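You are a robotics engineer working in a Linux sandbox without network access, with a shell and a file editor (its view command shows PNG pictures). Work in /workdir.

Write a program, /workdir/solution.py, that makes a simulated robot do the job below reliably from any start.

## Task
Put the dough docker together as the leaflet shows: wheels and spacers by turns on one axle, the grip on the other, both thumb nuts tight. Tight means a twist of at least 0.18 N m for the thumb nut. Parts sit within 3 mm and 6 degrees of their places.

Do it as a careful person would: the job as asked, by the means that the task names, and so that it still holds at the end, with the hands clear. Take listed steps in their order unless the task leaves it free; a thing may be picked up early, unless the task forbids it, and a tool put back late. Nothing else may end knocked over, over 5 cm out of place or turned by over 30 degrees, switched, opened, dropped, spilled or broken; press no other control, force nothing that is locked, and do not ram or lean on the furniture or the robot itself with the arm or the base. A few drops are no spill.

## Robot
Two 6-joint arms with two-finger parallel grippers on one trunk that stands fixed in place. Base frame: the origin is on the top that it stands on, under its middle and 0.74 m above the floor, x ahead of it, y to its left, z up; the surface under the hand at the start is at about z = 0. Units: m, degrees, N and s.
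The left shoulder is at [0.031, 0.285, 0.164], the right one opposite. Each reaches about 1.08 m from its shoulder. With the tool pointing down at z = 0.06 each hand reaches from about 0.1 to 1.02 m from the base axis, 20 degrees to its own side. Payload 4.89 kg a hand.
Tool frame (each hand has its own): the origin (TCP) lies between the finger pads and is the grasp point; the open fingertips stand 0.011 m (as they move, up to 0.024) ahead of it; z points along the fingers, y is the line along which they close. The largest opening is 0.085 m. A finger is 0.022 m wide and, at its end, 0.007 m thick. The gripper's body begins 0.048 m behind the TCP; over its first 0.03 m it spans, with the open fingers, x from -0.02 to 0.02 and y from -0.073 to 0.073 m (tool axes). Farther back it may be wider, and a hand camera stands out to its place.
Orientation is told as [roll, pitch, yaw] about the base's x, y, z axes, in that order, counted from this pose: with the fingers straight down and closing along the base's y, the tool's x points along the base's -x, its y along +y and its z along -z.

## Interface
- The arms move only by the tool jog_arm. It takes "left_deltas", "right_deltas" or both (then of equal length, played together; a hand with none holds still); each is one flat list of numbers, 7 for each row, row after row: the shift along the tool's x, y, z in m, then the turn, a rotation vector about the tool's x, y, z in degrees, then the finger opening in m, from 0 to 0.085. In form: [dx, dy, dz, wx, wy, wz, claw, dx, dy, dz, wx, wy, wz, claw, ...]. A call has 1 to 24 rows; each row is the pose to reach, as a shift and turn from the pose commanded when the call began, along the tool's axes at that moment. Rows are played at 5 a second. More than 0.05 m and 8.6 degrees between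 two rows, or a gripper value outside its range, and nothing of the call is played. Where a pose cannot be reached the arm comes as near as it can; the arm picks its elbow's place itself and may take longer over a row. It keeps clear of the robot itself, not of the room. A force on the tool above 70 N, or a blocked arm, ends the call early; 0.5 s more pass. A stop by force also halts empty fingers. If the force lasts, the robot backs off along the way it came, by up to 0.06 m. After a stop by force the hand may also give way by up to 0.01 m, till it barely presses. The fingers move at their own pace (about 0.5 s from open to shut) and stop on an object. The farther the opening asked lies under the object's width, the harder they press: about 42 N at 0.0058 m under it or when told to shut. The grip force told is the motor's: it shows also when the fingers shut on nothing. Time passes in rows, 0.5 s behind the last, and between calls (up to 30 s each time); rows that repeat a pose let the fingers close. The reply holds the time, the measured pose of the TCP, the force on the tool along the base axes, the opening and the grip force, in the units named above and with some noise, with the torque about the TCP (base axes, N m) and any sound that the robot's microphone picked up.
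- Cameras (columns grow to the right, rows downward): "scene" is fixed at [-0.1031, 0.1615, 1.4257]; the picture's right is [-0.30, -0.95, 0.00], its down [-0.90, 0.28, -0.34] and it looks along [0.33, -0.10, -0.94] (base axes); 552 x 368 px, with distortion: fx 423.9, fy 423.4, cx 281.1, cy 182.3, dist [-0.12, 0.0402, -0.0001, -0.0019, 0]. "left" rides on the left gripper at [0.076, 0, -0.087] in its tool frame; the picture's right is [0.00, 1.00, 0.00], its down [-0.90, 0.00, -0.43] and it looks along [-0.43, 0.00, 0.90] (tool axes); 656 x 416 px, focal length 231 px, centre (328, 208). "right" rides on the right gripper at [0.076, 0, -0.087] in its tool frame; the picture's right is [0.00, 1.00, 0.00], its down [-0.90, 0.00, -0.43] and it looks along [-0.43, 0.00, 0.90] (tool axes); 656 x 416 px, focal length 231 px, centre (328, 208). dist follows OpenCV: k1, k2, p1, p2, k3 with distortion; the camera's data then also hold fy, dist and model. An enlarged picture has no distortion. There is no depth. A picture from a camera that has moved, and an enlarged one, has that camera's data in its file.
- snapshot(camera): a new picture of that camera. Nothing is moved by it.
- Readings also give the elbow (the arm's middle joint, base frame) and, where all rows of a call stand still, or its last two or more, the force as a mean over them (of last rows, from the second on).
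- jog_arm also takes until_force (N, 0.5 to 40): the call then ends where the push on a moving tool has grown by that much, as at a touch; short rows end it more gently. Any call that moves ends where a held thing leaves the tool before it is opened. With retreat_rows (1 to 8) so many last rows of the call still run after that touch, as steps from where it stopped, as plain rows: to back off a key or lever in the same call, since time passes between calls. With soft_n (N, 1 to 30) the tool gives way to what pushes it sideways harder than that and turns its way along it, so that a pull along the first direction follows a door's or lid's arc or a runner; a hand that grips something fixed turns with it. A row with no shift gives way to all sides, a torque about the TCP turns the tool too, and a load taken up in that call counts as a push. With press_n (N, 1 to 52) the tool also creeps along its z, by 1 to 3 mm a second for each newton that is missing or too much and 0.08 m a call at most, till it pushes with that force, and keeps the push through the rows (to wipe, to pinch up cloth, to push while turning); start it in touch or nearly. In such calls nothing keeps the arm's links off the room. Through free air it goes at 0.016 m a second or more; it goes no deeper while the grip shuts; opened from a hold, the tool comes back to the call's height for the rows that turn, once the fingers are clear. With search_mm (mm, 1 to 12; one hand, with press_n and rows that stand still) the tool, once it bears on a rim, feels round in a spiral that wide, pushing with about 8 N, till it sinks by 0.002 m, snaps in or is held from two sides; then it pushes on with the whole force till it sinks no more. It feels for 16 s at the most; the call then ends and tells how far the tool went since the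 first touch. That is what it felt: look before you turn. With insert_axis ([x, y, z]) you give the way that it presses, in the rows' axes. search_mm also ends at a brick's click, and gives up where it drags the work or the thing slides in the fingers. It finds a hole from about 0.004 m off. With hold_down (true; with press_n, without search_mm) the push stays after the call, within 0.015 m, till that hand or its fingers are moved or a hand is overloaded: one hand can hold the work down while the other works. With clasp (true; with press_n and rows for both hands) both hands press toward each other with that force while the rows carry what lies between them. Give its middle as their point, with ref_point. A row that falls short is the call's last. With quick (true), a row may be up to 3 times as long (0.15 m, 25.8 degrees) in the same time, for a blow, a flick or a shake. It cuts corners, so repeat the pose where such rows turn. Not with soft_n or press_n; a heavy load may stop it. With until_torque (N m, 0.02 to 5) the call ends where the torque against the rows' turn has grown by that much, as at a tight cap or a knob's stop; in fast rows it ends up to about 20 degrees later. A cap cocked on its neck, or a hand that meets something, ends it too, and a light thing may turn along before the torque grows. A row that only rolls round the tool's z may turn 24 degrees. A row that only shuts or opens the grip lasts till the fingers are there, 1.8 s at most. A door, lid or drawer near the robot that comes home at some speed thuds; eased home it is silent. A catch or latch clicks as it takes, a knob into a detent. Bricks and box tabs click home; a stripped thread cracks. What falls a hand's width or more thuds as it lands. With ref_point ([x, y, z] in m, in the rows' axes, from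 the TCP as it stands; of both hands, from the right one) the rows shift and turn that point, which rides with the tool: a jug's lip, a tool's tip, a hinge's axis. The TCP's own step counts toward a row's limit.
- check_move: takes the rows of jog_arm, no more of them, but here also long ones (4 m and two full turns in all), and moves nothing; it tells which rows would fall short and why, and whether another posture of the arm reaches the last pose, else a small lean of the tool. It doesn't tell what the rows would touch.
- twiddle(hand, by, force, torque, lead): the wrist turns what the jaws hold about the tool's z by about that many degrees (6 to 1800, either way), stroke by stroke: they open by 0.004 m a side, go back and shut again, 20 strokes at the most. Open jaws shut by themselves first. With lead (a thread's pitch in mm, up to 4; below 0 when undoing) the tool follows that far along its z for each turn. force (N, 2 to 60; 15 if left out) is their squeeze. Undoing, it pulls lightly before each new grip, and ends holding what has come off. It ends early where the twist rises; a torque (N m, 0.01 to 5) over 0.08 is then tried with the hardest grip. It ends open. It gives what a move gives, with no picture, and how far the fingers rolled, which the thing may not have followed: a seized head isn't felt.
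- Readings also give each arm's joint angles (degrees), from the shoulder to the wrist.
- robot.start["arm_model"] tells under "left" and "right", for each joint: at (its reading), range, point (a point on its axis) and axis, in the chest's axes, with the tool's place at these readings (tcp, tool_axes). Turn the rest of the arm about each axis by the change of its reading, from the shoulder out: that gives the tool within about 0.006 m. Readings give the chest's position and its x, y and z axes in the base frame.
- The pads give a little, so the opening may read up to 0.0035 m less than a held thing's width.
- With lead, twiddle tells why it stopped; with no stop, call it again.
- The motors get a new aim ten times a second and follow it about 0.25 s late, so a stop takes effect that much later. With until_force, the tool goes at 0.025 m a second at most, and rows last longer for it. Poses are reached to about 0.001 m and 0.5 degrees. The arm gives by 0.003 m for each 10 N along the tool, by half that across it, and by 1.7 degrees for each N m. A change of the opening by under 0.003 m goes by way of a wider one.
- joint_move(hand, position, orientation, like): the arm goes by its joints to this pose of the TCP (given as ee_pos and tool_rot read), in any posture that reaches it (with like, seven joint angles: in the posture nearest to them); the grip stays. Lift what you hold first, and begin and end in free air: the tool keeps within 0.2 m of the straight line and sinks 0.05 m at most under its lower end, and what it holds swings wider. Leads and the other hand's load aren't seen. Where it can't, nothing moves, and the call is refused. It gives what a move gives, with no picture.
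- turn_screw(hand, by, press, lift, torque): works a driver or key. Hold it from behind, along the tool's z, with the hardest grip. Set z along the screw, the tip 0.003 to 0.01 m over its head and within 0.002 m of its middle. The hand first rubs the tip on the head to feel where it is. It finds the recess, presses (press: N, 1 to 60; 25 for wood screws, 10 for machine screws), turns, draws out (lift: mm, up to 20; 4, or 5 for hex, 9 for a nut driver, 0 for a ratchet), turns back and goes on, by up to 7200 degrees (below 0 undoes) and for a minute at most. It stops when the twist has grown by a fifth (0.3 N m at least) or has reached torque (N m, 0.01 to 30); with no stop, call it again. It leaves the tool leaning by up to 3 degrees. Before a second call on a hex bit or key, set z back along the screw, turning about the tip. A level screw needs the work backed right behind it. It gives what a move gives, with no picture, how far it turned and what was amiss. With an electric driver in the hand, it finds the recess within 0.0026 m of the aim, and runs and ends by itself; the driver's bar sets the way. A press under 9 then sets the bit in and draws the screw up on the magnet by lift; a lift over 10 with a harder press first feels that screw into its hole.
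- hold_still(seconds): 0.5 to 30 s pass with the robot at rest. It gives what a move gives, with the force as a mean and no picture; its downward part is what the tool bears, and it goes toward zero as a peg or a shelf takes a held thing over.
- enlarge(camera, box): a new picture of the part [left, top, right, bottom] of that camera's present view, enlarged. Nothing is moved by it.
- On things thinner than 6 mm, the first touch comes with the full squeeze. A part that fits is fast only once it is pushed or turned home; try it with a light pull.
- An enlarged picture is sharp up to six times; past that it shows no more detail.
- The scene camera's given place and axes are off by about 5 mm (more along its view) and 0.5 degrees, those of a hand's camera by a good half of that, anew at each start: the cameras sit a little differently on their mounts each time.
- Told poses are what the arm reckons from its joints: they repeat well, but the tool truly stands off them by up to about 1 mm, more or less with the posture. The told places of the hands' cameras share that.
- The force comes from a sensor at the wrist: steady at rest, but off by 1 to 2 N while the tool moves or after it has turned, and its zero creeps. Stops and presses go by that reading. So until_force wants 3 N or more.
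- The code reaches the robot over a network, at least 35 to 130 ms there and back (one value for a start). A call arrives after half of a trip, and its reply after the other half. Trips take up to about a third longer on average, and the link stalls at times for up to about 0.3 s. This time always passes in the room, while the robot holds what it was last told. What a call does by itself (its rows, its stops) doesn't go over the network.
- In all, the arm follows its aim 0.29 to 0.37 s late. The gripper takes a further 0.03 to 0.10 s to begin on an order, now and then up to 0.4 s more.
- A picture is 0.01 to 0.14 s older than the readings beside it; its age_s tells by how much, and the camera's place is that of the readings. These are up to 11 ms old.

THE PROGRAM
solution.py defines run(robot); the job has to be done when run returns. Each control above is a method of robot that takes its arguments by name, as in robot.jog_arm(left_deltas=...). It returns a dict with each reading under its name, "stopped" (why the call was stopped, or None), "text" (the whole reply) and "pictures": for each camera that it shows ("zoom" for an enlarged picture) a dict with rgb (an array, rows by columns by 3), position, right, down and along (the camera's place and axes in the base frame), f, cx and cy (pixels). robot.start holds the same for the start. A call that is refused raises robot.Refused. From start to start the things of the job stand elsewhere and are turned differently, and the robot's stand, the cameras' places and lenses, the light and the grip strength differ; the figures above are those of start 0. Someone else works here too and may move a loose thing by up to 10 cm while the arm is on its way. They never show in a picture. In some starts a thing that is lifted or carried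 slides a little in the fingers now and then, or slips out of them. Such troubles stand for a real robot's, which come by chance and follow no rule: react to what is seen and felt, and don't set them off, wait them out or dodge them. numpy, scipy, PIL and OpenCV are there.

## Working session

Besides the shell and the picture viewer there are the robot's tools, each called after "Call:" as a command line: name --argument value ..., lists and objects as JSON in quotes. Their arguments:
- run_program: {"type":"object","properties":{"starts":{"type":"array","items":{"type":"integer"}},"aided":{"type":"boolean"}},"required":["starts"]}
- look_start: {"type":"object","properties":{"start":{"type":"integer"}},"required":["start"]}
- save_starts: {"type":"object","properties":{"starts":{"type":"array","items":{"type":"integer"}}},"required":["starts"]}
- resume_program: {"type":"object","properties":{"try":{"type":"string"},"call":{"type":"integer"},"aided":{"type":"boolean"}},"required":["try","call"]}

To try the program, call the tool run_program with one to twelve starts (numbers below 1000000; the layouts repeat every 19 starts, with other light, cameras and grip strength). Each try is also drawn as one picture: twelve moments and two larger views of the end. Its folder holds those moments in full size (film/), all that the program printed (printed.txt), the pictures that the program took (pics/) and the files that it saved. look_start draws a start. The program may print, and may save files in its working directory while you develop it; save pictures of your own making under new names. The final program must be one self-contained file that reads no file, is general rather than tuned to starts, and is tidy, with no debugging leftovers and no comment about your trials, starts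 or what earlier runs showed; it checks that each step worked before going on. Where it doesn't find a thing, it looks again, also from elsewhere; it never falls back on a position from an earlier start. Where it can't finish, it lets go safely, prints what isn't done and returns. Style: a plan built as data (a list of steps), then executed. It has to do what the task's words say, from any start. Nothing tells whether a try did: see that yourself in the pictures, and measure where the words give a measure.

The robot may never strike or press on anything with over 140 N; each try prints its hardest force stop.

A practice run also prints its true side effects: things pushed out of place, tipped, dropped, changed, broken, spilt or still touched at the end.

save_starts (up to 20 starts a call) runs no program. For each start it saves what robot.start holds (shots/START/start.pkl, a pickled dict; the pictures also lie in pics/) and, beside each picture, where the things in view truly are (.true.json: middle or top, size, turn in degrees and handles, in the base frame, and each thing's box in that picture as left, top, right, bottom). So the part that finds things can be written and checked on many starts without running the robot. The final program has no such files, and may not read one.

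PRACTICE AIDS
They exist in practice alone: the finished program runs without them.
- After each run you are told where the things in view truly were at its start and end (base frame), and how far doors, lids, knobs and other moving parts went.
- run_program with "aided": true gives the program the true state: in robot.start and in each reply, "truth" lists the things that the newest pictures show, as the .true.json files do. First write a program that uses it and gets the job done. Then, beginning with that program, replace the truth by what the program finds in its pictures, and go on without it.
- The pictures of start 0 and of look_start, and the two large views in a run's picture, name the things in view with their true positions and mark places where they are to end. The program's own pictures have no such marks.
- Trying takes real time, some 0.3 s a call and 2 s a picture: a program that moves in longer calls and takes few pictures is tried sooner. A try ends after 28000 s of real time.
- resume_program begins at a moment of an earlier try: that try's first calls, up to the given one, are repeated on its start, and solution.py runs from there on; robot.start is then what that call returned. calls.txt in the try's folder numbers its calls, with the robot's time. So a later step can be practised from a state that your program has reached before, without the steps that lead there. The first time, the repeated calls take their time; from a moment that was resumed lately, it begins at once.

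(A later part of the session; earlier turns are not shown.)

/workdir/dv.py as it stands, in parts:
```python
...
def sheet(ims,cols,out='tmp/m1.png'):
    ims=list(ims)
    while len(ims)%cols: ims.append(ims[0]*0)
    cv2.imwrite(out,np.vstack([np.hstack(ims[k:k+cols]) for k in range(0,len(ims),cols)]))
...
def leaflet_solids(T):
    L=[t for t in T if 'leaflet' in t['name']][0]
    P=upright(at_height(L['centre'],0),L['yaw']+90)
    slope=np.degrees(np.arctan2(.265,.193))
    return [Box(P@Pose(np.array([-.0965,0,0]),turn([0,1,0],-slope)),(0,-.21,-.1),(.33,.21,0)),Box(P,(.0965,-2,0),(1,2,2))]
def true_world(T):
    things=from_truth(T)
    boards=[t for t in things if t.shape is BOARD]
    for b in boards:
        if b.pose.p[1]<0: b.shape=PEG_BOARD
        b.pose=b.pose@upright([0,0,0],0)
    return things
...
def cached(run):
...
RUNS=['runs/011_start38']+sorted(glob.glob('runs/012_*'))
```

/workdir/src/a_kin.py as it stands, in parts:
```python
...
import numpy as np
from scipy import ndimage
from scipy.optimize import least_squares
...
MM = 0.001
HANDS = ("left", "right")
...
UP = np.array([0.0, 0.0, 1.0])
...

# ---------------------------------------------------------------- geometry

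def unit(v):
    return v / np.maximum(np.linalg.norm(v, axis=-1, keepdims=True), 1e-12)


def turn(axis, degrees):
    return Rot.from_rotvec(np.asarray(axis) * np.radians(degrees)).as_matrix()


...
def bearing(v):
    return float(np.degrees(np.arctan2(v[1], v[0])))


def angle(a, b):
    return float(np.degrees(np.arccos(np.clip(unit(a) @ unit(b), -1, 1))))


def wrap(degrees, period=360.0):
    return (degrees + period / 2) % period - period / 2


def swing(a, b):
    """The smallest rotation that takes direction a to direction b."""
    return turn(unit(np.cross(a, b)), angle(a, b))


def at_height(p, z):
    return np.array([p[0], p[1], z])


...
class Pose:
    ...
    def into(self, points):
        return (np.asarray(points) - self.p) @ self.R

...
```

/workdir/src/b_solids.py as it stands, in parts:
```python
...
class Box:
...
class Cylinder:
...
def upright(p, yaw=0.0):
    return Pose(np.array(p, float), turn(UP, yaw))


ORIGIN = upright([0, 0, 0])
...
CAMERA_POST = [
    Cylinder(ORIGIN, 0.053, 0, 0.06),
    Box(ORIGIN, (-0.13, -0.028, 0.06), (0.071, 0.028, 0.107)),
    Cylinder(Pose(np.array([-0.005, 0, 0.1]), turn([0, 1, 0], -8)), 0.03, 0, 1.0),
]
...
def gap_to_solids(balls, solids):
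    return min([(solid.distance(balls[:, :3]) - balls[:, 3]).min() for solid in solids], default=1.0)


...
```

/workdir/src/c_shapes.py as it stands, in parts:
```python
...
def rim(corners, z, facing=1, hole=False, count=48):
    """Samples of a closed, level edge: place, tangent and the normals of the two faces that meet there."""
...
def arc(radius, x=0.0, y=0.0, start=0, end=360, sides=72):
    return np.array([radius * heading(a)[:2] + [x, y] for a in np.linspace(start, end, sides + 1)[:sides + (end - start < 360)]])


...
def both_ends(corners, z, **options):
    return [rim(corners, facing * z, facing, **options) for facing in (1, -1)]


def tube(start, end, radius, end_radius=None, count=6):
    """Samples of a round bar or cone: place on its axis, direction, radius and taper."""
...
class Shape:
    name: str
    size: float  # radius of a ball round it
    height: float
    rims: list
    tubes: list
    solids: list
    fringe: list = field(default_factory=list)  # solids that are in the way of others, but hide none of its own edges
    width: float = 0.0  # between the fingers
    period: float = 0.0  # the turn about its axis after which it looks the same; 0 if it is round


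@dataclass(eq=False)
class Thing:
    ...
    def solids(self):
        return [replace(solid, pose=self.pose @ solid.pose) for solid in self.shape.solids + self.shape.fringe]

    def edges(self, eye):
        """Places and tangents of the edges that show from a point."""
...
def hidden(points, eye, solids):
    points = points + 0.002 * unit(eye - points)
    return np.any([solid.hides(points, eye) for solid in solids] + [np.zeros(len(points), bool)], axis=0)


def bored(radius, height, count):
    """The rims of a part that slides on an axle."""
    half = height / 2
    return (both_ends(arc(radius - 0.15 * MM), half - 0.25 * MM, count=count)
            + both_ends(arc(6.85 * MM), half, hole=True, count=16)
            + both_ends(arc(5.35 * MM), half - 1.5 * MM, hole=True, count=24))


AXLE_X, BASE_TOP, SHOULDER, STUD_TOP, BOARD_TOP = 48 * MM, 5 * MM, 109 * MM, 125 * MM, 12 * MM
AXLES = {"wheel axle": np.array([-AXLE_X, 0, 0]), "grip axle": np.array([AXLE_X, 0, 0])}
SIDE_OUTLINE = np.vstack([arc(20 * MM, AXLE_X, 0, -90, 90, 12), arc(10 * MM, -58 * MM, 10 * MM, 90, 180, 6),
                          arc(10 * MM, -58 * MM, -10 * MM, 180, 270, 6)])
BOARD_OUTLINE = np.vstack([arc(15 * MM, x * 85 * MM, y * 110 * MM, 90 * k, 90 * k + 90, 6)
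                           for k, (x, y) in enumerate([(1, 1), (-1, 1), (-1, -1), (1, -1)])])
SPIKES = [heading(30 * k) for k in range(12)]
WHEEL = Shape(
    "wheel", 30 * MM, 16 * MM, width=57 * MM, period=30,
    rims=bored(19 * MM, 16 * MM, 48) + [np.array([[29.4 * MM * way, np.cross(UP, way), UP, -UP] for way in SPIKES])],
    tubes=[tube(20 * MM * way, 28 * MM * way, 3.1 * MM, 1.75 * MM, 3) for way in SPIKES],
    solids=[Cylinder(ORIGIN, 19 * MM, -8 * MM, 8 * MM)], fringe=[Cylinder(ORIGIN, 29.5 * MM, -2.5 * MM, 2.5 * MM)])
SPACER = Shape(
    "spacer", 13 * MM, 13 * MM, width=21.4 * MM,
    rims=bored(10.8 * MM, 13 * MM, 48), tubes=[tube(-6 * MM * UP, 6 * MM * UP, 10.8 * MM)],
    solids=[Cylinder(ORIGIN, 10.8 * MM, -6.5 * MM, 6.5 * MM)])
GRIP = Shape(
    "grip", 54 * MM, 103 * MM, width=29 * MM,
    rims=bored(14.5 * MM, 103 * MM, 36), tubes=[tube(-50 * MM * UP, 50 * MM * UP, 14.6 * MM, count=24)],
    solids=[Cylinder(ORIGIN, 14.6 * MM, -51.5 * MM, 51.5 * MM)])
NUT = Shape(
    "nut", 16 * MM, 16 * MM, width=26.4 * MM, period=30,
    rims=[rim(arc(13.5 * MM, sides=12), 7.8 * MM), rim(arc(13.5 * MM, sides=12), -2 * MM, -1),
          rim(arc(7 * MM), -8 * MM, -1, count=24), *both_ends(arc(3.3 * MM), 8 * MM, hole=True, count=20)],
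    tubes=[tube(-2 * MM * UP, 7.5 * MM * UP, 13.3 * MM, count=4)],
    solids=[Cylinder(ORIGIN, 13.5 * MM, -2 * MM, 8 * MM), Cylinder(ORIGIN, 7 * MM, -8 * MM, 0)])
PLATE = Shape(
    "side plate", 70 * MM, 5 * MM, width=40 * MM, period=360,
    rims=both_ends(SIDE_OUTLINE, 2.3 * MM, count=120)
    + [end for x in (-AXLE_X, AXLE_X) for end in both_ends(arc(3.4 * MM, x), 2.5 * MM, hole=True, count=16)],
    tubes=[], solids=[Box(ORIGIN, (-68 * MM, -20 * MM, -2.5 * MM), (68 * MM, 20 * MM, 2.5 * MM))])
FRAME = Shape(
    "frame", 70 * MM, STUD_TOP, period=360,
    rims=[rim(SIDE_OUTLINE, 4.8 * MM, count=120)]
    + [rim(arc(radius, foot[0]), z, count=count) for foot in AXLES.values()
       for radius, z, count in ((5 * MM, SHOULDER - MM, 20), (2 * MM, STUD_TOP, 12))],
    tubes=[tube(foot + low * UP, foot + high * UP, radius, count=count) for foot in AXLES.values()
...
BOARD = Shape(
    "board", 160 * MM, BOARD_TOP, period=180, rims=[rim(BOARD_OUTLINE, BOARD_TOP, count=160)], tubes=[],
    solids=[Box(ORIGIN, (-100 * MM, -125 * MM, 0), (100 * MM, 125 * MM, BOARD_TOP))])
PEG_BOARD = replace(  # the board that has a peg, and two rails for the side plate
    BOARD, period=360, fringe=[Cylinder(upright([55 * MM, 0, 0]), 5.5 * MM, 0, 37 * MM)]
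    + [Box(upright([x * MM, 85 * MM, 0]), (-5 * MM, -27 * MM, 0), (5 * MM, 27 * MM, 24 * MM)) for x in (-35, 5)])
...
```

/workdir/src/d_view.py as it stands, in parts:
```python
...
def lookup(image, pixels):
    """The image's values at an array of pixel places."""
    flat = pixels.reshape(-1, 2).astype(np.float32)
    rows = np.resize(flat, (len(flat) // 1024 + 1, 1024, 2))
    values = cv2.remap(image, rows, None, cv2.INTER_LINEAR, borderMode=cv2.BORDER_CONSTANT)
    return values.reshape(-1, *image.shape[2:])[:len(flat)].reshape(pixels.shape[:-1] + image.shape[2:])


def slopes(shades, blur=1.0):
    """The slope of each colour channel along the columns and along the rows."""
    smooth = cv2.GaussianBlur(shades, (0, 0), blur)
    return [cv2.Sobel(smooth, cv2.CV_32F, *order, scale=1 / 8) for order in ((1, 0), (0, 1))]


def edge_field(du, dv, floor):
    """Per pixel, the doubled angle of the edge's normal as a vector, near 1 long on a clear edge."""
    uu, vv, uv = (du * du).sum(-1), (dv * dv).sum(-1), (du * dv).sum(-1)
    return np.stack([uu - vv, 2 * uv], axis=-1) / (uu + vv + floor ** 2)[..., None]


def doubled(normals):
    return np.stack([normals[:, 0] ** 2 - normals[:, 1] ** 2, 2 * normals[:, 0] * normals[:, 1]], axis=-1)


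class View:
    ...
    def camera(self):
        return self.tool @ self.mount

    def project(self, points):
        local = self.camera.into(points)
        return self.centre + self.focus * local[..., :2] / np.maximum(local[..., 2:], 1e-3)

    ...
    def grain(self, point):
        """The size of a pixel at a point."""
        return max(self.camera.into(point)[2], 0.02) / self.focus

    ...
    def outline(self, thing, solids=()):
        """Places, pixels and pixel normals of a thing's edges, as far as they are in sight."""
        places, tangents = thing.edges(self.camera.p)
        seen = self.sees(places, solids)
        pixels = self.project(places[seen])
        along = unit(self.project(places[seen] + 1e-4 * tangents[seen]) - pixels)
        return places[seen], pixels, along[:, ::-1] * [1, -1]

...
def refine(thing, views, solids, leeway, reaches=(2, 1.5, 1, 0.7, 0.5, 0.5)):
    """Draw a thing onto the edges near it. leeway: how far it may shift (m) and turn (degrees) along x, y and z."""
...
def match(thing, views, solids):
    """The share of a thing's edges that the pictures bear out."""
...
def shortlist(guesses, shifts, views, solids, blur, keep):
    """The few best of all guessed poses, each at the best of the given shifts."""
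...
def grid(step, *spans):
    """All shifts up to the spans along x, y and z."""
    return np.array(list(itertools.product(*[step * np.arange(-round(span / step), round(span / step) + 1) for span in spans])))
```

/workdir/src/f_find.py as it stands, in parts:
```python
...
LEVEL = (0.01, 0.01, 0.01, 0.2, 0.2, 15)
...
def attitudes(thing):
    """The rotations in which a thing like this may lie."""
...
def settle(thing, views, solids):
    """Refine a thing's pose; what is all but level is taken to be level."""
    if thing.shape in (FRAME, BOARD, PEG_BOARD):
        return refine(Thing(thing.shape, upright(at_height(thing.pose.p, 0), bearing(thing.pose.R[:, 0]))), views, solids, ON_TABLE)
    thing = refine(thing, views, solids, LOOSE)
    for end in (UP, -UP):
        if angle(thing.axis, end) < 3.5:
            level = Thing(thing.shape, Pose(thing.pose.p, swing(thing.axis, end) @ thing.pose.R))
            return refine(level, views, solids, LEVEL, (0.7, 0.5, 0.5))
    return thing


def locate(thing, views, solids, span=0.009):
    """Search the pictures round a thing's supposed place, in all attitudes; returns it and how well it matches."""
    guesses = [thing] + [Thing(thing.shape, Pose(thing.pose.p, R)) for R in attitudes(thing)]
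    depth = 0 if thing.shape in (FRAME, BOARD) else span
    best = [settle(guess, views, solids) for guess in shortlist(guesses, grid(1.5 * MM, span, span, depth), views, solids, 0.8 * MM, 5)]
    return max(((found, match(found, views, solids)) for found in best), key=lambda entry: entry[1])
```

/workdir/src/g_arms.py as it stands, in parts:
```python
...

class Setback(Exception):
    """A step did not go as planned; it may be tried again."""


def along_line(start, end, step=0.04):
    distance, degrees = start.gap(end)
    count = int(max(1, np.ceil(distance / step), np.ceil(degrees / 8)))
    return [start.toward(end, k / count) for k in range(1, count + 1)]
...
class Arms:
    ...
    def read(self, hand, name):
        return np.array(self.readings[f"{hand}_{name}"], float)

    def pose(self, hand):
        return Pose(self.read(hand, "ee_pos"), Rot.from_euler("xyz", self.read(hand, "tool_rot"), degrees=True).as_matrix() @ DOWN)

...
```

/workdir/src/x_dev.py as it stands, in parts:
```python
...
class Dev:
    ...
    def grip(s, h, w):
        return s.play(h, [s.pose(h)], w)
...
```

View /workdir/tmp/m1.png

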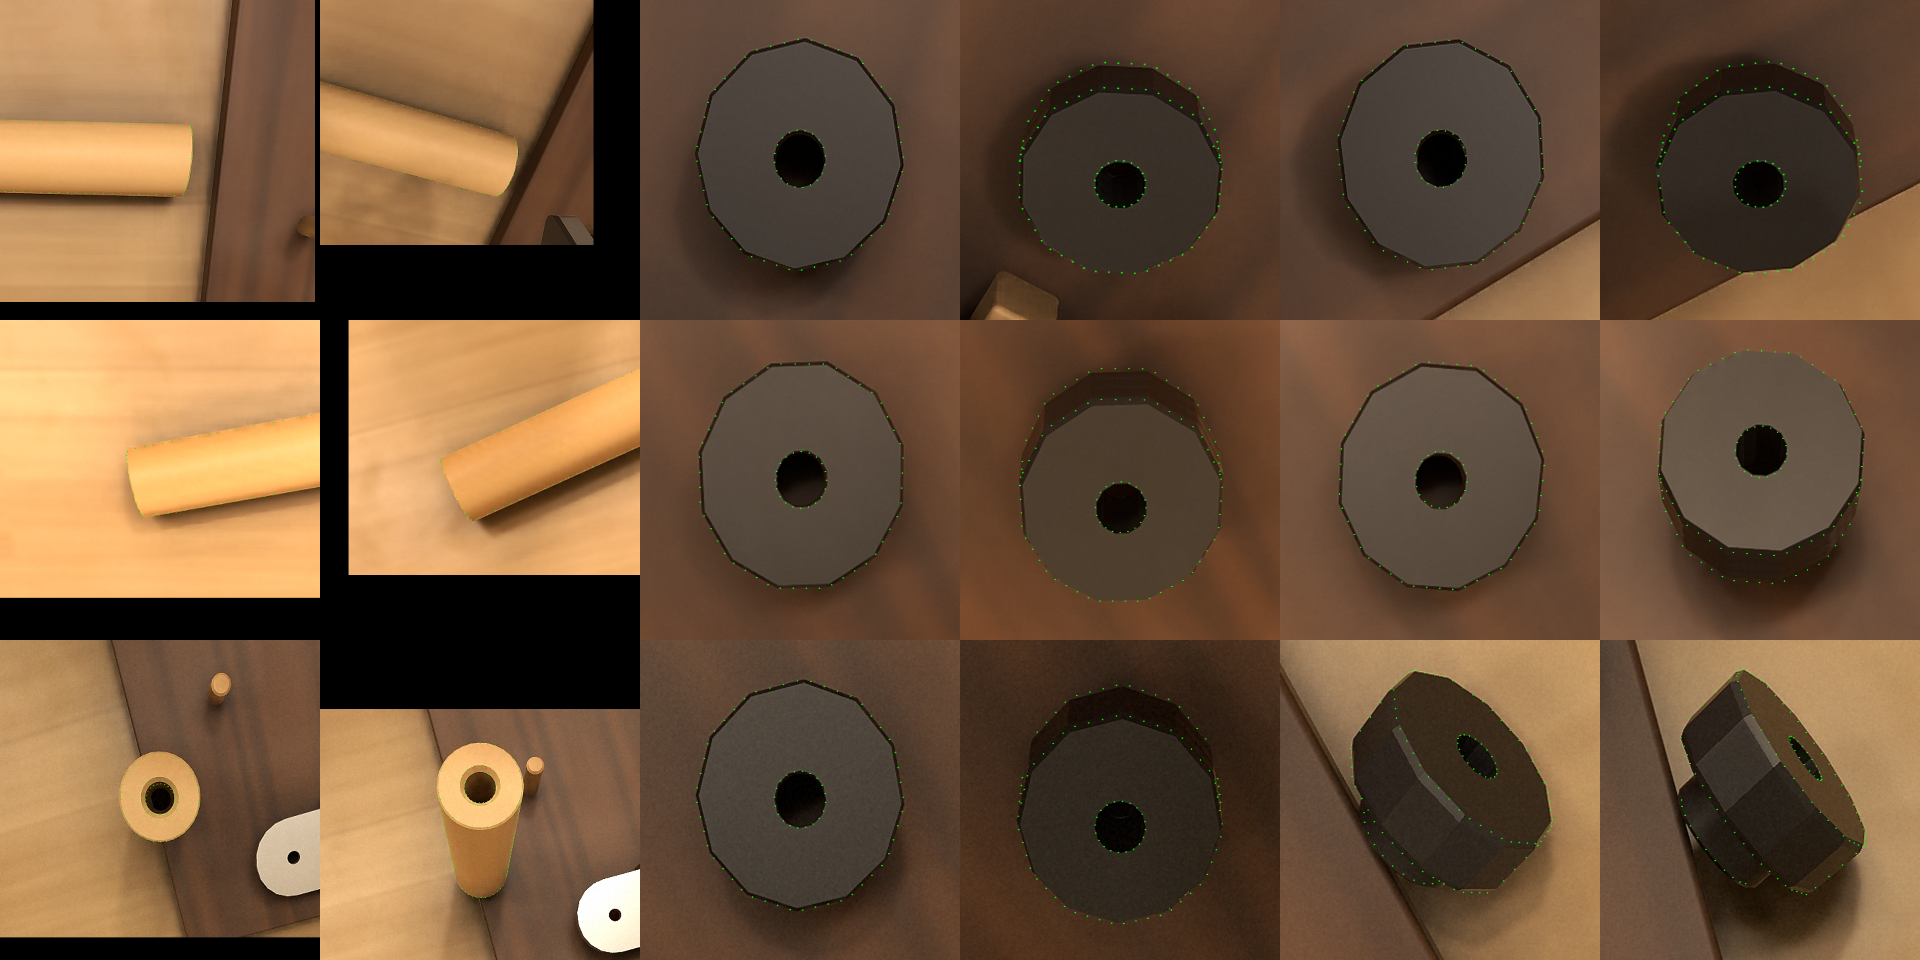

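```bash
cd /workdir; python - <<'E'
s=open('src/c_shapes.py').read()
s=s.replace('''def bored(radius, height, count):
    """The rims of a part that slides on an axle."""
    half = height / 2
    return (both_ends(arc(radius - 0.15 * MM), half - 0.25 * MM, count=count)
            + both_ends(arc(6.85 * MM), half, hole=True, count=16)
            + both_ends(arc(5.35 * MM), half - 1.5 * MM, hole=True, count=24))
''','''def bore(half):
    """The rims of the chamfered hole in a part that slides on an axle."""
    return both_ends(arc(6.85 * MM), half, hole=True, count=16) + both_ends(arc(5.3 * MM), half - 1.5 * MM, hole=True, count=24)


def side_outline(half):
    """The outline of the frame's base and of the side plate: square at the wheels, round at the grip."""
    corners = [arc(half - 10 * MM, -58 * MM, y * MM, start, start + 90, 6) for y, start in ((10, 90), (-10, 180))]
    return np.vstack([arc(half, AXLE_X, 0, -90, 90, 12), *corners])
''')
i=s.index('SIDE_OUTLINE = '); j=s.index('BOARD_OUTLINE =')
s=s[:i]+s[j:]
s=s.replace("rims=bored(19 * MM, 16 * MM, 48) + [np.array([[29.4 * MM * way, np.cross(UP, way), UP, -UP] for way in SPIKES])],",
 "rims=both_ends(arc(18.95 * MM), 7.4 * MM) + bore(8 * MM) + [np.array([[29.6 * MM * way, np.cross(UP, way), UP, -UP] for way in SPIKES])],")
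s=s.replace("3.1 * MM, 1.75 * MM","3.3 * MM, 1.95 * MM")
s=s.replace("rims=bored(10.8 * MM, 13 * MM, 48), tubes=[tube(-6 * MM * UP, 6 * MM * UP, 10.8 * MM)],","rims=both_ends(arc(10.8 * MM), 6.3 * MM) + bore(6.5 * MM), tubes=[tube(-6 * MM * UP, 6 * MM * UP, 10.9 * MM)],")
s=s.replace("Cylinder(ORIGIN, 10.8 * MM, -6.5","Cylinder(ORIGIN, 11 * MM, -6.5")
s=s.replace("rims=bored(14.5 * MM, 103 * MM, 36), tubes=[tube(-50 * MM * UP, 50 * MM * UP, 14.6 * MM, count=24)],","rims=both_ends(arc(14.75 * MM), 51.2 * MM, count=36) + bore(51.5 * MM), tubes=[tube(-50 * MM * UP, 50 * MM * UP, 14.95 * MM, count=24)],")
s=s.replace("Cylinder(ORIGIN, 14.6 * MM, -51.5","Cylinder(ORIGIN, 15 * MM, -51.5")
s=s.replace("""rim(arc(13.5 * MM, sides=12), 7.8 * MM), rim(arc(13.5 * MM, sides=12), -2 * MM, -1),
          rim(arc(7 * MM), -8 * MM, -1, count=24), *both_ends(arc(3.3 * MM)""","""rim(arc(13.35 * MM, sides=12), 7.8 * MM), rim(arc(13.5 * MM, sides=12), -1 * MM, -1),
          rim(arc(7.6 * MM), -8 * MM, -1, count=24), *both_ends(arc(3.25 * MM)""")
s=s.replace("tube(-2 * MM * UP, 7.5 * MM * UP, 13.3 * MM, count=4)","tube(-0.5 * MM * UP, 7 * MM * UP, 13.4 * MM, count=4)").replace("Cylinder(ORIGIN, 13.5 * MM, -2 * MM, 8 * MM), Cylinder(ORIGIN, 7 * MM","Cylinder(ORIGIN, 13.6 * MM, -1.5 * MM, 8 * MM), Cylinder(ORIGIN, 7.7 * MM")
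s=s.replace("both_ends(SIDE_OUTLINE, 2.3 * MM, count=120)","both_ends(side_outline(20 * MM), 2.3 * MM, count=120)").replace("arc(3.4 * MM, x), 2.5 * MM","arc(3.25 * MM, x), 2.3 * MM")
s=s.replace("rim(SIDE_OUTLINE, 4.8 * MM","rim(side_outline(19.7 * MM), 4.8 * MM")
open('src/c_shapes.py','w').write(s)
E
export OMP_NUM_THREADS=1; python t3.py 0 > tmp/o0 & python t3.py 1 > tmp/o1; wait; cat tmp/o0 tmp/o1 | grep -v wheel | cut -c1-110; python t4.py nut grip 'side plate' frame | grep -v "frame', 'tube"
```

```text
38 22 grip [-0.13 -0.37  1.12] tilt 90 90 m 0.9 0.3
38 30 nut [ 0.02 -0.58  0.63] tilt 4 0 m 0.93 1.0
45 22 grip [ 0.74 -0.24  1.34] tilt 90 90 m 0.87 0.4
45 30 spacer [ 1.05 -0.15  0.66] tilt 4 0 m 0.95 0.9
49 26 nut [0.33 0.3  1.3 ] tilt 4 0 m 0.97 0.9
49 30 spacer [ 0.5  -0.27 -0.52] tilt 45 46 m 0.92 1.0
56 28 nut [0.52 0.59 0.88] tilt 61 61 m 0.78 1.3
side plate 5 m [0.75 0.88 0.94] e mean [ 0.14 -0.13  0.77] sd [0.3  0.36 0.18]
grip 5 m [0.68 0.83 0.9 ] e mean [ 0.36 -0.21  0.82] sd [0.41 0.35 0.65]
spacer 15 m [0.87 0.95 0.99] e mean [ 0.22 -0.03  0.12] sd [0.56 0.24 0.34]
frame 10 m [0.68 0.8  0.86] e mean [0.02 0.13 0.38] sd [0.44 0.57 0.7 ]
nut 10 m [0.78 0.92 0.97] e mean [0.05 0.12 0.31] sd [0.32 0.42 0.5 ]
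39 32 spacer [ 0.02 -0.36  0.66] tilt 90 90 m 0.92 0.7
39 34 spacer [ 0.53 -0.4  -0.34] tilt 7 0 m 0.9 0.7
43 36 spacer [-0.24 -0.07  0.97] tilt 0 180 m 0.96 0.7
46 30 spacer [0.27 0.54 0.41] tilt 89 90 m 0.92 0.7
54 18 nut [-0.32  0.78 -0.3 ] tilt 4 0 m 0.92 1.5
54 24 grip [-0.12 -0.04  1.25] tilt 90 90 m 0.93 0.3
grip 4 m [0.86 0.89 0.93] e mean [0.18 0.09 0.46] sd [0.27 0.22 0.52]
nut 8 m [0.87 0.9  0.92] e mean [-0.04  0.06 -0.37] sd [0.24 0.39 0.4 ]
spacer 12 m [0.9  0.94 0.97] e mean [ 0.1  -0.03  0.19] sd [0.37 0.35 0.53]
side plate 4 m [0.78 0.9  0.92] e mean [0.16 0.22 0.59] sd [0.46 0.27 0.6 ]
frame 8 m [0.69 0.77 0.8 ] e mean [-0.27  0.29  0.44] sd [0.69 0.27 0.64]
('frame', 'rim', 0) 4006 dr,dz [-0.02 -0.12] clear 0.97 mad 0.11
('frame', 'rim', 1) 608 dr,dz [-0.1   0.16] clear 0.64 mad 0.43
('frame', 'rim', 2) 432 dr,dz [0.03 0.14] clear 0.82 mad 0.2
('frame', 'rim', 3) 609 dr,dz [-0.04  0.24] clear 0.61 mad 0.44
('frame', 'rim', 4) 432 dr,dz [-0.    0.07] clear 0.87 mad 0.18
('frame', 'z') upright dz 0.44 other [] match [0.68 0.78]
('grip', 'rim', 0) 529 dr,dz [ 0.16 -0.02] clear 0.91 mad 0.14
('grip', 'rim', 1) 171 dr,dz [ 0.   -0.28] clear 0.94 mad 0.07
('grip', 'rim', 2) 192 dr,dz [ 0.09 -0.19] clear 0.81 mad 0.08
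('grip', 'rim', 4) 288 dr,dz [ 0.06 -0.06] clear 0.97 mad 0.09
('grip', 'tube', 0) 576 dr,dz [0.04 0.  ] clear 0.96 mad 0.07
('grip', 'z') upright dz 0.22 other [1.1 1.3 1.3] match [0.68 0.86]
('nut', 'rim', 0) 1728 dr,dz [-0.13  0.15] clear 0.96 mad 0.13
('nut', 'rim', 1) 364 dr,dz [-0.06 -0.23] clear 0.85 mad 0.08
('nut', 'rim', 2) 21 dr,dz [-0.07 -0.03] clear 0.85 mad 0.09
('nut', 'rim', 3) 720 dr,dz [-0.03  0.09] clear 0.99 mad 0.11
('nut', 'tube', 0) 152 dr,dz [-0.14 -0.  ] clear 0.93 mad 0.17
('nut', 'z') upright dz -0.22 other [0.8] match [0.81 0.9 ]
('side plate', 'rim', 0) 2159 dr,dz [ 0.12 -0.12] clear 0.99 mad 0.11
('side plate', 'rim', 1) 336 dr,dz [-0.18 -1.14] clear 0.6 mad 0.13
('side plate', 'rim', 2) 288 dr,dz [-0.05 -0.08] clear 1.0 mad 0.15
('side plate', 'rim', 4) 288 dr,dz [-0.06 -0.28] clear 0.98 mad 0.14
('side plate', 'z') upright dz 0.69 other [] match [0.75 0.9 ]
```

```bash
cd /workdir; python - <<'E'
s=open('src/c_shapes.py').read()
s=s.replace("rim(arc(13.35 * MM, sides=12), 7.8 * MM), rim(arc(13.5 * MM, sides=12), -1 * MM, -1)","rim(arc(13.25 * MM, sides=12), 7.8 * MM), rim(arc(13.45 * MM, sides=12), -1.3 * MM, -1)").replace("7 * MM * UP, 13.4 * MM","7 * MM * UP, 13.3 * MM")
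s=s.replace("""    rims=both_ends(side_outline(20 * MM), 2.3 * MM, count=120)
    + [end for x in (-AXLE_X, AXLE_X) for end in both_ends(arc(3.25 * MM, x), 2.3 * MM, hole=True, count=16)],
""","""    rims=[rim(side_outline(20.1 * MM), 2.4 * MM, count=120)]
    + [rim(arc(3.2 * MM, x), 2.3 * MM, hole=True, count=16) for x in (-AXLE_X, AXLE_X)],
""").replace("arc(14.75 * MM), 51.2","arc(14.85 * MM), 51.25")
open('src/c_shapes.py','w').write(s)
s=open('src/f_find.py').read()
s=s.replace("""        if angle(thing.axis, end) < 3.5:
            level = Thing(thing.shape, Pose(thing.pose.p, swing(thing.axis, end) @ thing.pose.R))
            return refine(level, views, solids, LEVEL, (0.7, 0.5, 0.5))
""","""        if angle(thing.axis, end) < 12:
            level = refine(Thing(thing.shape, Pose(thing.pose.p, swing(thing.axis, end) @ thing.pose.R)), views, solids, LEVEL)
            if match(level, views, solids) > match(thing, views, solids) - 0.07:
                return level
""")
s+='''

# ---------------------------------------------------------------- what lies where on the table

CELL = 0.002
CHART = np.stack(np.meshgrid(np.arange(-0.02, 0.6, CELL), np.arange(-0.56, 0.62, CELL), indexing="ij"), axis=-1)


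def chart_at(z):
    return np.dstack([CHART, np.full(CHART.shape[:2], z)])


def clear_pixels(view, solids):
    """Per pixel, whether the table is in sight there."""
    rows, columns = view.rgb.shape[:2]
    pixels = np.stack(np.meshgrid(np.arange(1.5, columns, 4), np.arange(1.5, rows, 4)), axis=-1)
    rays = view.rays(pixels.reshape(-1, 2))
    ground = view.camera.p + rays * (view.camera.p[2] / np.maximum(-rays[:, 2:], 0.3))
    clear = (rays[:, 2] < -0.45) & ~hidden(ground, view.camera.p, [*view.screens, *solids])
    return cv2.resize(cv2.erode(clear.reshape(pixels.shape[:2]).astype(np.float32), np.ones((3, 3))), (columns, rows))


class Chart:
    """The table from above, put together from several views."""

    def __init__(self, views, solids):
        self.views = views
        self.clear = [clear_pixels(view, solids) for view in views]
        self.fields = {}

    def layers(self, z):
        """For each view, its logarithmic colours on a level plane, and where they count."""
        points = chart_at(z)
        for view, clear in zip(self.views, self.clear):
            pixels = view.project(points)
            sight = view.camera.p - points
            weight = (lookup(clear, pixels) > 0.99) * (sight[..., 2] / np.linalg.norm(sight, axis=-1)) ** 3
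            yield view, pixels, weight

    def tints(self):
        """Redness, yellowness and brightness, each against the bare table's."""
        stack = []
        for view, pixels, weight in self.layers(0.018):
            red, green, blue = np.moveaxis(np.log(lookup(view.rgb, pixels) + 8.0), -1, 0)
            tint = np.dstack([red - green, green - blue, green]).astype(np.float32)
            seen = tint[weight > 0.25]
            if len(seen) > 2000:
                tint -= np.median(seen[seen[:, 1] > np.percentile(seen[:, 1], 50)], axis=0)
                stack.append(np.where(weight[..., None] > 0.25, tint, np.inf))
        stack = np.sort(stack, axis=0)
        count = np.isfinite(stack).sum(axis=0, keepdims=True)
        middle = sum(np.take_along_axis(stack, np.maximum(count - k, 0) // 2 % len(stack), axis=0)[0] for k in (0, 1)) / 2
        return np.where(np.isfinite(middle), middle, 0)

    def field(self, z):
        """The edges that the views agree on at a height."""
        if z not in self.fields:
            total, weights = 0, 0.7
            for view, pixels, weight in self.layers(z):
                dy, dx = slopes(lookup(view.shades, pixels), 0.7)
                weight = weight * cv2.erode((weight > 0).astype(np.uint8), np.ones((5, 5)))
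                total, weights = total + edge_field(dx, dy, 2 * view.floor) * weight[..., None], weights + weight
            self.fields[z] = (total / weights[..., None]).astype(np.float32)
        return self.fields[z]
'''
open('src/f_find.py','w').write(s)
E
cat > t5.py <<'E'
from dv import *
ims=[]
for r in [RUNS[0],RUNS[3],RUNS[4]]:
    S,c=cached(r); V=[s['view'] for s in S[:12]]; t=time.time()
    ch=Chart(V,CAMERA_POST+leaflet_solids(S[0]['all'])); T=ch.tints(); F=ch.field(.015); print(time.time()-t)
    a=np.clip(128+T[...,[1,2,0]]*[250,100,250],0,255).astype(np.uint8)
    b=np.clip(np.linalg.norm(F,axis=-1)*400,0,255).astype(np.uint8)
    ims+=[a,np.dstack([b]*3)]
    for th in true_world(S[0]['all']):
        if r==RUNS[0] and th.shape not in(BOARD,PEG_BOARD) or th.shape in (GRIP,NUT,FRAME):
            i,j=np.round((th.pose.p[:2]-CHART[0,0])/CELL).astype(int); print(th.shape.name,np.median(T[i-4:i+5,j-4:j+5].reshape(-1,3),0),end='; ')
    print()
sheet([cv2.resize(i,None,fx=1.4,fy=1.4) for i in ims],2)
E
python t5.py
```

```text
1.6497869491577148
frame [-0.19 -0.33  0.27]; wheel [-0.19 -0.28  0.63]; spacer [ 0.55 -0.19 -0.52]; wheel [-0.24 -0.32  0.75]; spacer [ 0.74 -0.21 -1.12]; wheel [-0.19 -0.28  0.56]; spacer [ 0.6  -0.16 -0.67]; wheel [-0.2  -0.29  0.56]; grip [-0.01  0.01  0.29]; side plate [-0.16 -0.24  0.17]; nut [-0.16 -0.3  -0.96]; nut [-0.16 -0.3  -0.92]; 
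1.1471426486968994
frame [-0.2  -0.32  0.44]; grip [ 0.14  0.18 -0.63]; nut [-0.16 -0.32 -0.61]; nut [-0.17 -0.32 -0.57]; 
1.476503610610962
frame [-0.17 -0.31  0.21]; grip [0.02 0.06 0.15]; nut [-0.17 -0.33 -0.73]; nut [-0.17 -0.33 -0.66]; 
```

View /workdir/tmp/m1.png

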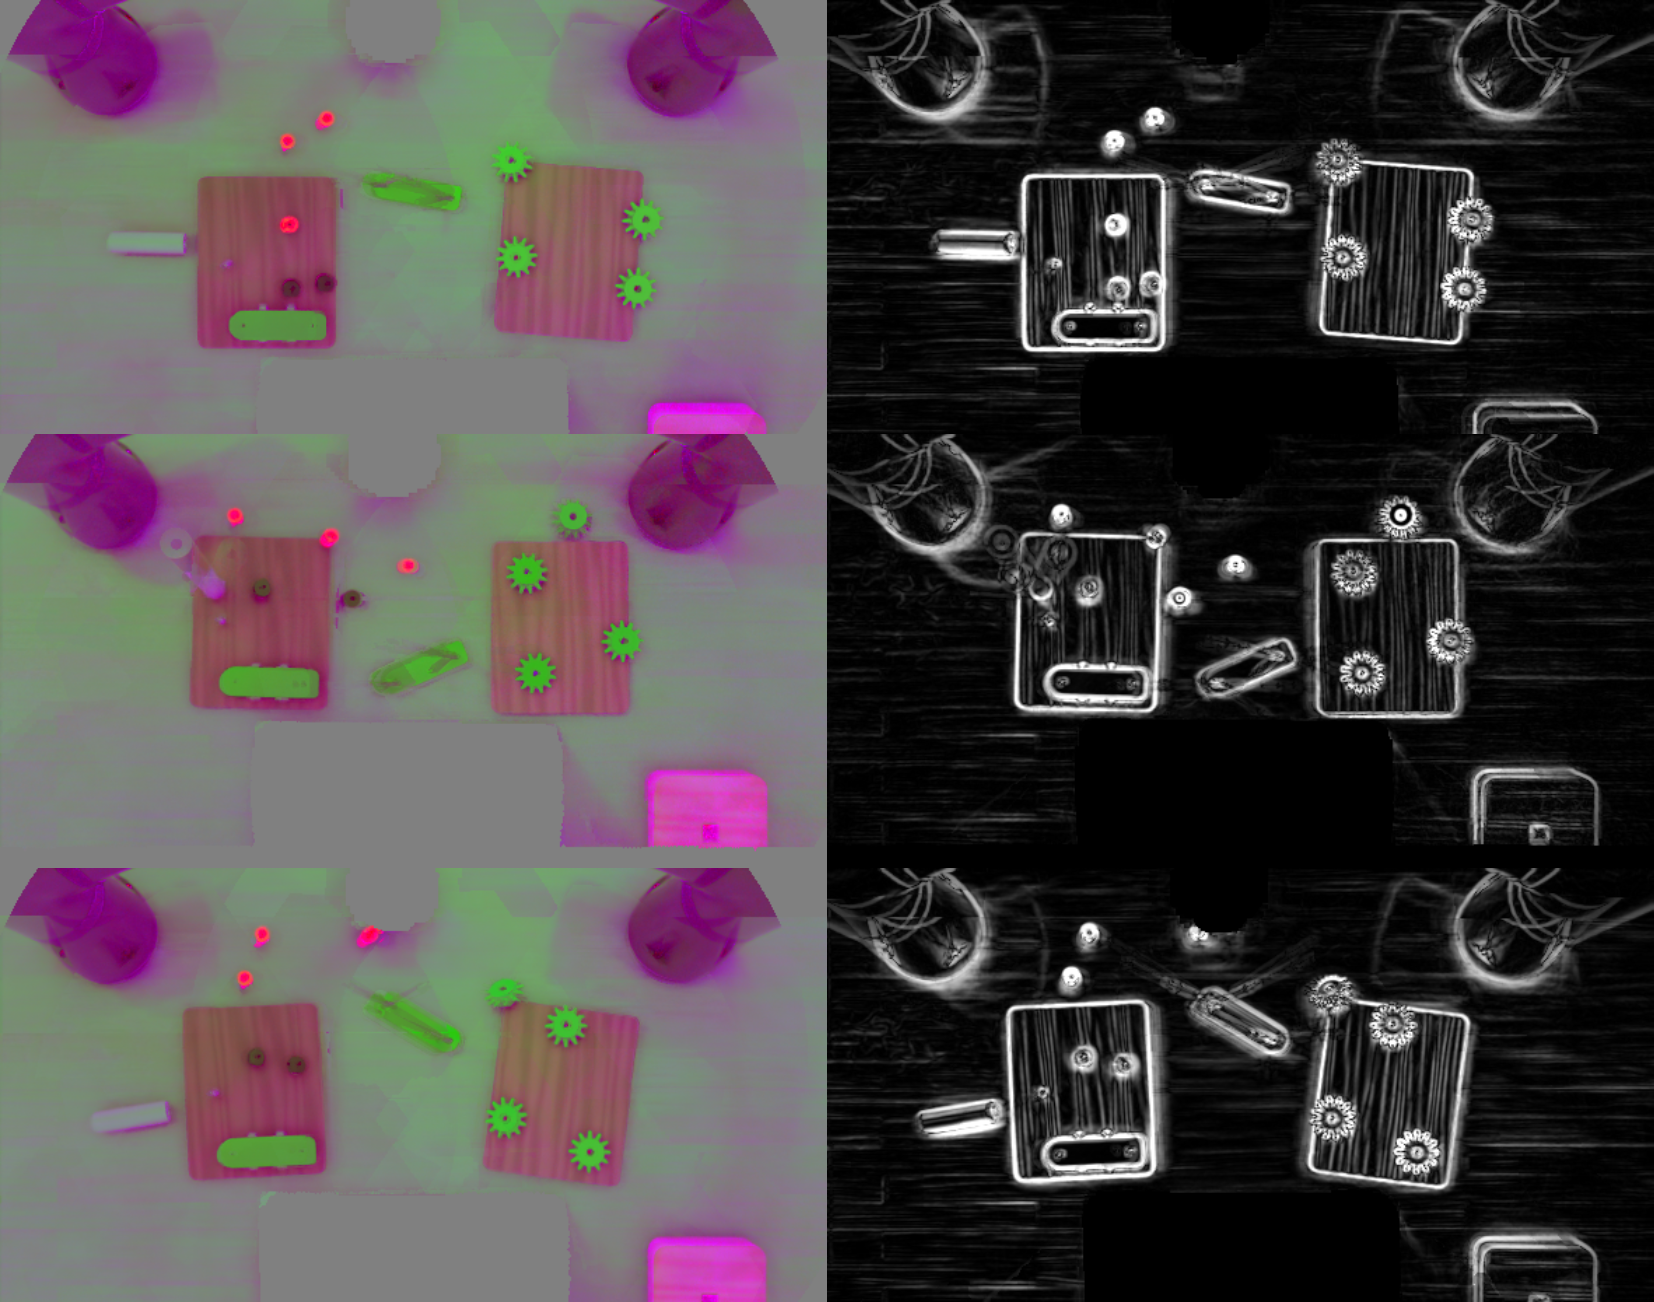

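```bash
cd /workdir; python - <<'E'
s=open('src/f_find.py').read()
i=s.index('def locate('); j=s.index('# ---------------------------------------------------------------- what lies where')
s=s[:i]+'''def locate(thing, views, solids, span=0.009, guesses=None):
    """Search the pictures round a thing's supposed place, in all attitudes; returns it and how well it matches."""
    guesses = guesses or [thing] + [Thing(thing.shape, Pose(thing.pose.p, R)) for R in attitudes(thing)]
    step = max(span / 6, MM)
    shifts = grid(step, span, span, 0 if thing.shape.stands else span)
    best = [settle(guess, views, solids) for guess in shortlist(guesses, shifts, views, solids, step / 2, 5)]
    return max(((found, match(found, views, solids)) for found in best), key=lambda entry: entry[1])


'''+s[j:]
s=s.replace("if thing.shape in (FRAME, BOARD, PEG_BOARD):","if thing.shape.stands:")
i=s.index('class Chart:')
s=s[:i]+'''def peaks(score, least, count):
    """The cells of the highest separate peaks of a map."""
    cells = np.argwhere((score == ndimage.maximum_filter(score, 11)) & (score > least))
    return sorted(map(tuple, cells), key=lambda cell: -score[cell])[:count]


def disc(radius):
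    return (np.hypot(*np.ogrid[-25:26, -25:26]) * CELL <= radius).astype(np.float32)


class Chart:
    """The table from above, put together from several views."""

    def __init__(self, views, solids):
        self.views = views
        self.clear = [clear_pixels(view, solids) for view in views]
        self.redness, self.yellowness, self.brightness = np.moveaxis(self.tints(), -1, 0)
        self.spectra = {}

    def layers(self, z):
        """For each view, where a level plane lies in its picture, and how much the view counts there."""
        points = chart_at(z)
        for view, clear in zip(self.views, self.clear):
            pixels, sight = view.project(points), unit(view.camera.p - points)
            yield view, pixels, (lookup(clear, pixels) > 0.99) * sight[..., 2] ** 3

    def tints(self):
        """Redness, yellowness and brightness, each against the bare table's."""
        stack = []
        for view, pixels, weight in self.layers(0.018):
            red, green, blue = np.moveaxis(np.log(lookup(view.rgb, pixels) + 8.0), -1, 0)
            tint = np.dstack([red - green, green - blue, green]).astype(np.float32)
            seen = tint[weight > 0.25]
            if len(seen) > 2000:
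                tint -= np.median(seen[seen[:, 1] >= np.median(seen[:, 1])], axis=0)
                stack.append(np.where(weight[..., None] > 0.25, tint, np.inf))
        stack = np.sort(stack, axis=0)
        count = np.isfinite(stack).sum(axis=0, keepdims=True)
        middle = sum(np.take_along_axis(stack, np.maximum(count - k, 0) // 2 % len(stack), axis=0)[0] for k in (0, 1)) / 2
        return np.where(np.isfinite(middle), middle, 0)

    def spectrum(self, z):
        """The Fourier transform of the edges that the views agree on at a height."""
        if z not in self.spectra:
            total, weights = 0, 0.7
            for view, pixels, weight in self.layers(z):
                dy, dx = slopes(lookup(view.shades, pixels), 0.9)
                weight = weight * cv2.erode((weight > 0).astype(np.uint8), np.ones((5, 5)))
                total, weights = total + edge_field(dx, dy, 2 * view.floor) * weight[..., None], weights + weight
            self.spectra[z] = fft.fft2((total @ [1, 1j] / weights).astype(np.complex64))
        return self.spectra[z]

    def blobs(self, shape, mask, inner, outer, count):
        """Small things, where a mask fills a disc and leaves a ring round it empty."""
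        ring = disc(outer + 0.008) - disc(outer)
        score = cv2.filter2D(mask.astype(np.float32), -1, disc(inner) / disc(inner).sum() - ring / ring.sum())
        return [Thing(shape, upright([*CHART[cell], 0.013])) for cell in peaks(cv2.GaussianBlur(score, (0, 0), 1.5), 0.2, count)]

    def outlines(self, shape, attitudes, heights, rise, count):
        """Things whose outline shows from above, in the given attitudes, with that outline so far over their origin."""
        best, choice = np.zeros(CHART.shape[:2]), np.zeros((*CHART.shape[:2], 2), int)
        for k, R in enumerate(attitudes):
            places, tangents = Thing(shape, Pose(np.zeros(3), R)).edges(100 * UP)
            level = np.abs(places[:, 2] - rise) < 0.003
            stamp = np.zeros(CHART.shape[:2], np.complex64)
            np.add.at(stamp, tuple(np.round(places[level, :2] / CELL).astype(int).T), -doubled(unit(tangents[level, :2])) @ [1, 1j])
            stamp = np.conj(fft.fft2(stamp)) / level.sum()
            for z in heights:
                score = fft.ifft2(self.spectrum(z) * stamp).real
                choice[score > best], best = (k, heights.index(z)), np.maximum(score, best)
        return [Thing(shape, Pose(np.r_[CHART[cell], heights[choice[cell][1]] - rise], attitudes[choice[cell][0]]))
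                for cell in peaks(best, 0.12, count)]

    def candidates(self, shape, count):
        """Where things of a shape may be."""
        spins = [turn(UP, spin) for spin in range(0, 180, 3)]
        plain = (self.redness < -0.08) & (self.yellowness < -0.14)
        if shape is WHEEL:
            return self.blobs(shape, plain & (self.brightness > -0.3), 0.02, 0.033, count)
        if shape is SPACER:
            return self.blobs(shape, self.redness > 0.33, 0.009, 0.018, count)
        if shape is NUT:
            return self.blobs(shape, (self.redness < -0.06) & (self.brightness < -0.25), 0.011, 0.019, count)
        if shape is GRIP:
            return (self.outlines(shape, [np.eye(3)], (0.103, 0.115), shape.height / 2, count)
                    + self.outlines(shape, [R @ turn([0, 1, 0], 90) for R in spins], (0.016, 0.028), 0, count))
        if shape is PLATE:
            return self.outlines(shape, spins, (0.005, 0.016, 0.028), shape.height / 2, count)
        if shape is BOARD:
            return self.outlines(shape, spins, (BOARD_TOP,), BOARD_TOP, count)
        on_top = self.outlines(PLATE, spins, (SHOULDER + PLATE.height,), PLATE.height / 2, count) if shape is not FRAME else []
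        return [Thing(shape, Pose(at_height(found.pose.p, 0), found.pose.R))
                for found in self.outlines(FRAME, spins, (0.005,), BASE_TOP, count) + on_top]

    def best_views(self, thing, solids):
        """The views that show a thing best."""
        def worth(view):
            return len(view.outline(thing, solids)[0]) * unit(view.camera.p - thing.pose.p)[2] / view.grain(thing.pose.p)
        return sorted(self.views, key=worth)[-4:]

    def find(self, shape, count, solids):
        """Up to so many things of a shape, the surest first, that lie clear of the solids and of each other."""
        found = []
        for guess in self.candidates(shape, count + 2):
            if shape.stands or gap_to_solids(np.r_[guess.pose.p + 0.008 * UP, 0][None], solids) > 0.002:
                found.append(locate(guess, self.best_views(guess, solids), solids, 0.012))
        kept = []
        for thing, score in sorted(found, key=lambda entry: -entry[1]):
            if score > 0.35 and all(np.linalg.norm((thing.pose.p - other.pose.p)[:2]) > 0.9 * shape.size for other, _ in kept):
                kept.append((thing, score))
        return kept[:count]


def backdrop(points):
    """The leaflet and the wall behind it as solids, from the slanted plane on which most of the high points lie."""
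    points = points[(points[:, 2] > 0.02) & (points[:, 0] > 0.25)]
    best = points[:0]
    for corners in np.random.default_rng(0).choice(points, (400, 3)) if len(points) else []:
        normal = unit(np.cross(*(corners[1:] - corners[0])))
        near = points[np.abs((points - corners[0]) @ normal) < 0.004]
        if 0.2 < abs(normal[2]) < 0.85 and len(near) > len(best):
            best = near
    if len(best) < 20:
        raise Setback("the leaflet was not seen")
    middle = best.mean(axis=0)
    normal = np.linalg.svd(best - middle, full_matrices=False)[2][2]
    normal *= np.sign(normal[2])
    sideways = unit(np.cross(normal, UP))
    upward = np.cross(sideways, normal)
    face = Pose(middle - middle[2] / upward[2] * upward, np.column_stack([upward, sideways, normal]))
    low, high = np.percentile(face.into(best), [1, 99], axis=0) + [[-0.03], [0.03]]
    length = max(high[0], 0.33)
    return [Box(face, (0, low[1], -0.15), (length, high[1], 0)),
            Box(upright(at_height(face.out([length, 0, 0]), 0), bearing(upward)), (0, -2, 0), (1, 2, 2))]
'''
open('src/f_find.py','w').write(s)
s=open('src/c_shapes.py').read()
s=s.replace("""0 if it is round
""","""0 if it is round
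    stands: bool = False  # flat on the table, with its origin there
""")
s=s.replace('"frame", 70 * MM, STUD_TOP, period=360,','"frame", 70 * MM, STUD_TOP, period=360, stands=True,').replace("BOARD_TOP, period=180,","BOARD_TOP, period=180, stands=True,")
open('src/c_shapes.py','w').write(s)
s=open('src/a_kin.py').read()
s=s.replace("from scipy import ndimage","from scipy import fft, ndimage")
s=s.replace('''

# ---------------------------------------------------------------- geometry''','''

class Setback(Exception):
    """A step did not go as planned; it may be tried again."""


# ---------------------------------------------------------------- geometry''')
open('src/a_kin.py','w').write(s)
s=open('src/g_arms.py').read()
s=s.replace('''class Setback(Exception):
    """A step did not go as planned; it may be tried again."""


''','')
open('src/g_arms.py','w').write(s)
E
cat > t5.py <<'E'
from dv import *
for r in RUNS[int(sys.argv[1])::2]:
    S,c=cached(r); V=[s['view'] for s in S[:12]]; t=time.time()
    B=backdrop(np.vstack([c[h][1] for h in HANDS])); L=leaflet_solids(S[0]['all'])
    lo=L[0].pose.into(B[0].pose.out([[0,B[0].low[1],0],[.3,B[0].high[1],0]]))*1000
    sol=CAMERA_POST+B; ch=Chart(V,sol); W=true_world(S[0]['all']); print(r[-2:],'leaflet',lo.round().ravel(),end=' ')
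    for sh,n in ((BOARD,2),(FRAME,1),(GRIP,1),(PLATE,1),(WHEEL,4),(SPACER,3),(NUT,2)):
        out=[]
        F=ch.find(sh,n+1,sol)
        for k,(f,m) in enumerate(F):
            tr=min([w for w in W if w.shape.name==sh.name],key=lambda w:np.linalg.norm(w.pose.p-f.pose.p)); e=np.linalg.norm(tr.pose.p-f.pose.p)*1000
            ti=angle(f.axis,UP); dt=min(abs(ti-tr.tilt),abs(180-ti-tr.tilt)) if sh is not NUT else abs(ti-tr.tilt); dy=wrap(bearing(f.pose.R[:,0])-bearing(tr.pose.R[:,0]),sh.period) if sh.period>30 else 0
            out.append(f'{m:.2f}'+(f'(e{e:.0f} t{dt:.0f} y{dy:.0f})' if e>3 or dt>8 or abs(dy)>2 else ''))
        print(sh.name[:2],' '.join(out),'MISSING' if len(F)<n else '',end='| ')
        if not sh.stands or sh is FRAME: sol=sol+[s for f,m in F[:n] for s in f.solids()]
    print(round(time.time()-t))
E
export OMP_NUM_THREADS=1; python t5.py 0 > tmp/o0 & python t5.py 1 > tmp/o1; wait; cat tmp/o0 tmp/o1
```

```text
38 leaflet [  -3. -209.    4.  296.  213.   35.] bo 0.92 0.69 | fr 0.77 | gr 0.64 0.36(e254 t0 y0) | si 0.96 0.91(e271 t6 y-10) | wh 0.69 0.69 0.66 0.66 | sp 0.79 0.76 0.73 0.58(e655 t59 y0) | nu 0.77 0.75 | 69
40 leaflet [  -2. -208.    3.  297.  220.   34.] bo 0.75 0.63 | fr 0.71 | gr 0.62 | si 0.91(e396 t0 y-3) 0.83 | wh 0.61 0.59 0.57 0.55 | sp 0.75 0.71 0.59 0.39(e500 t58 y0) | nu 0.76 0.64 | 83
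45 leaflet [  -3. -215.    5.  296.  226.   32.] bo 0.93 0.71 | fr 0.66 | gr 0.68 | si 0.91 0.86(e280 t0 y-34) | wh 0.66 0.65 0.63 0.62 | sp 0.76 0.68 0.67 0.54(e687 t59 y0) | nu 0.65 0.54 | 68
49 leaflet [  -2. -205.    3.  296.  209.   32.] bo 0.86 0.85 | fr 0.68 | gr 0.77 | si 0.93 0.92(e259 t0 y-102) | wh 0.67 0.66 0.63 0.63 | sp 0.71 0.70 0.60 0.57(e628 t59 y0) | nu 0.83 0.75 0.38(e633 t95 y0) | 81
56 leaflet [  -2. -235.    2.  297.  215.   31.] bo 0.73 0.69 | fr 0.61 | gr 0.69 | si 0.94 0.89(e235 t0 y42) | wh 0.66 0.64 0.63 0.63 | sp 0.81 0.74 0.72 0.55(e605 t56 y0) | nu 0.73 0.39(e4 t25 y0) | 72
39 leaflet [  -2. -222.    2.  296.  227.   34.] bo 0.76 0.73 | fr 0.72 | gr 0.69 0.39(e143 t84 y0) | si 0.95 0.91(e270 t0 y-108) | wh 0.71 0.69 0.65 0.62 | sp 0.84 0.69 0.55 0.50(e691 t33 y0) | nu 0.71 0.58 | 73
43 leaflet [  -2. -217.    3.  296.  225.   34.] bo 0.73 0.60 | fr 0.67 | gr 0.74 | si 0.87(e217 t0 y26) 0.83 | wh 0.67 0.66 0.65 0.61 | sp 0.67 0.66 0.58 0.43(e550 t63 y0) | nu 0.84 0.58 | 82
46 leaflet [  -2. -204.    3.  298.  225.   33.] bo 0.85 0.85 | fr 0.71 | gr 0.66 | si 0.93(e217 t0 y91) 0.88 | wh 0.67 0.62 0.62 0.62 | sp 0.70(e533 t39 y0) 0.66 0.64 0.62 | nu 0.76 0.75 | 74
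54 leaflet [  -2. -209.    2.  295.  209.   35.] bo 0.80 0.75 | fr 0.65 | gr 0.49 | si 0.95 0.91(e186 t0 y98) | wh 0.58 0.57 0.57 0.54 | sp 0.82 0.76 0.70 0.58(e618 t53 y0) | nu 0.81 0.72 | 82
```

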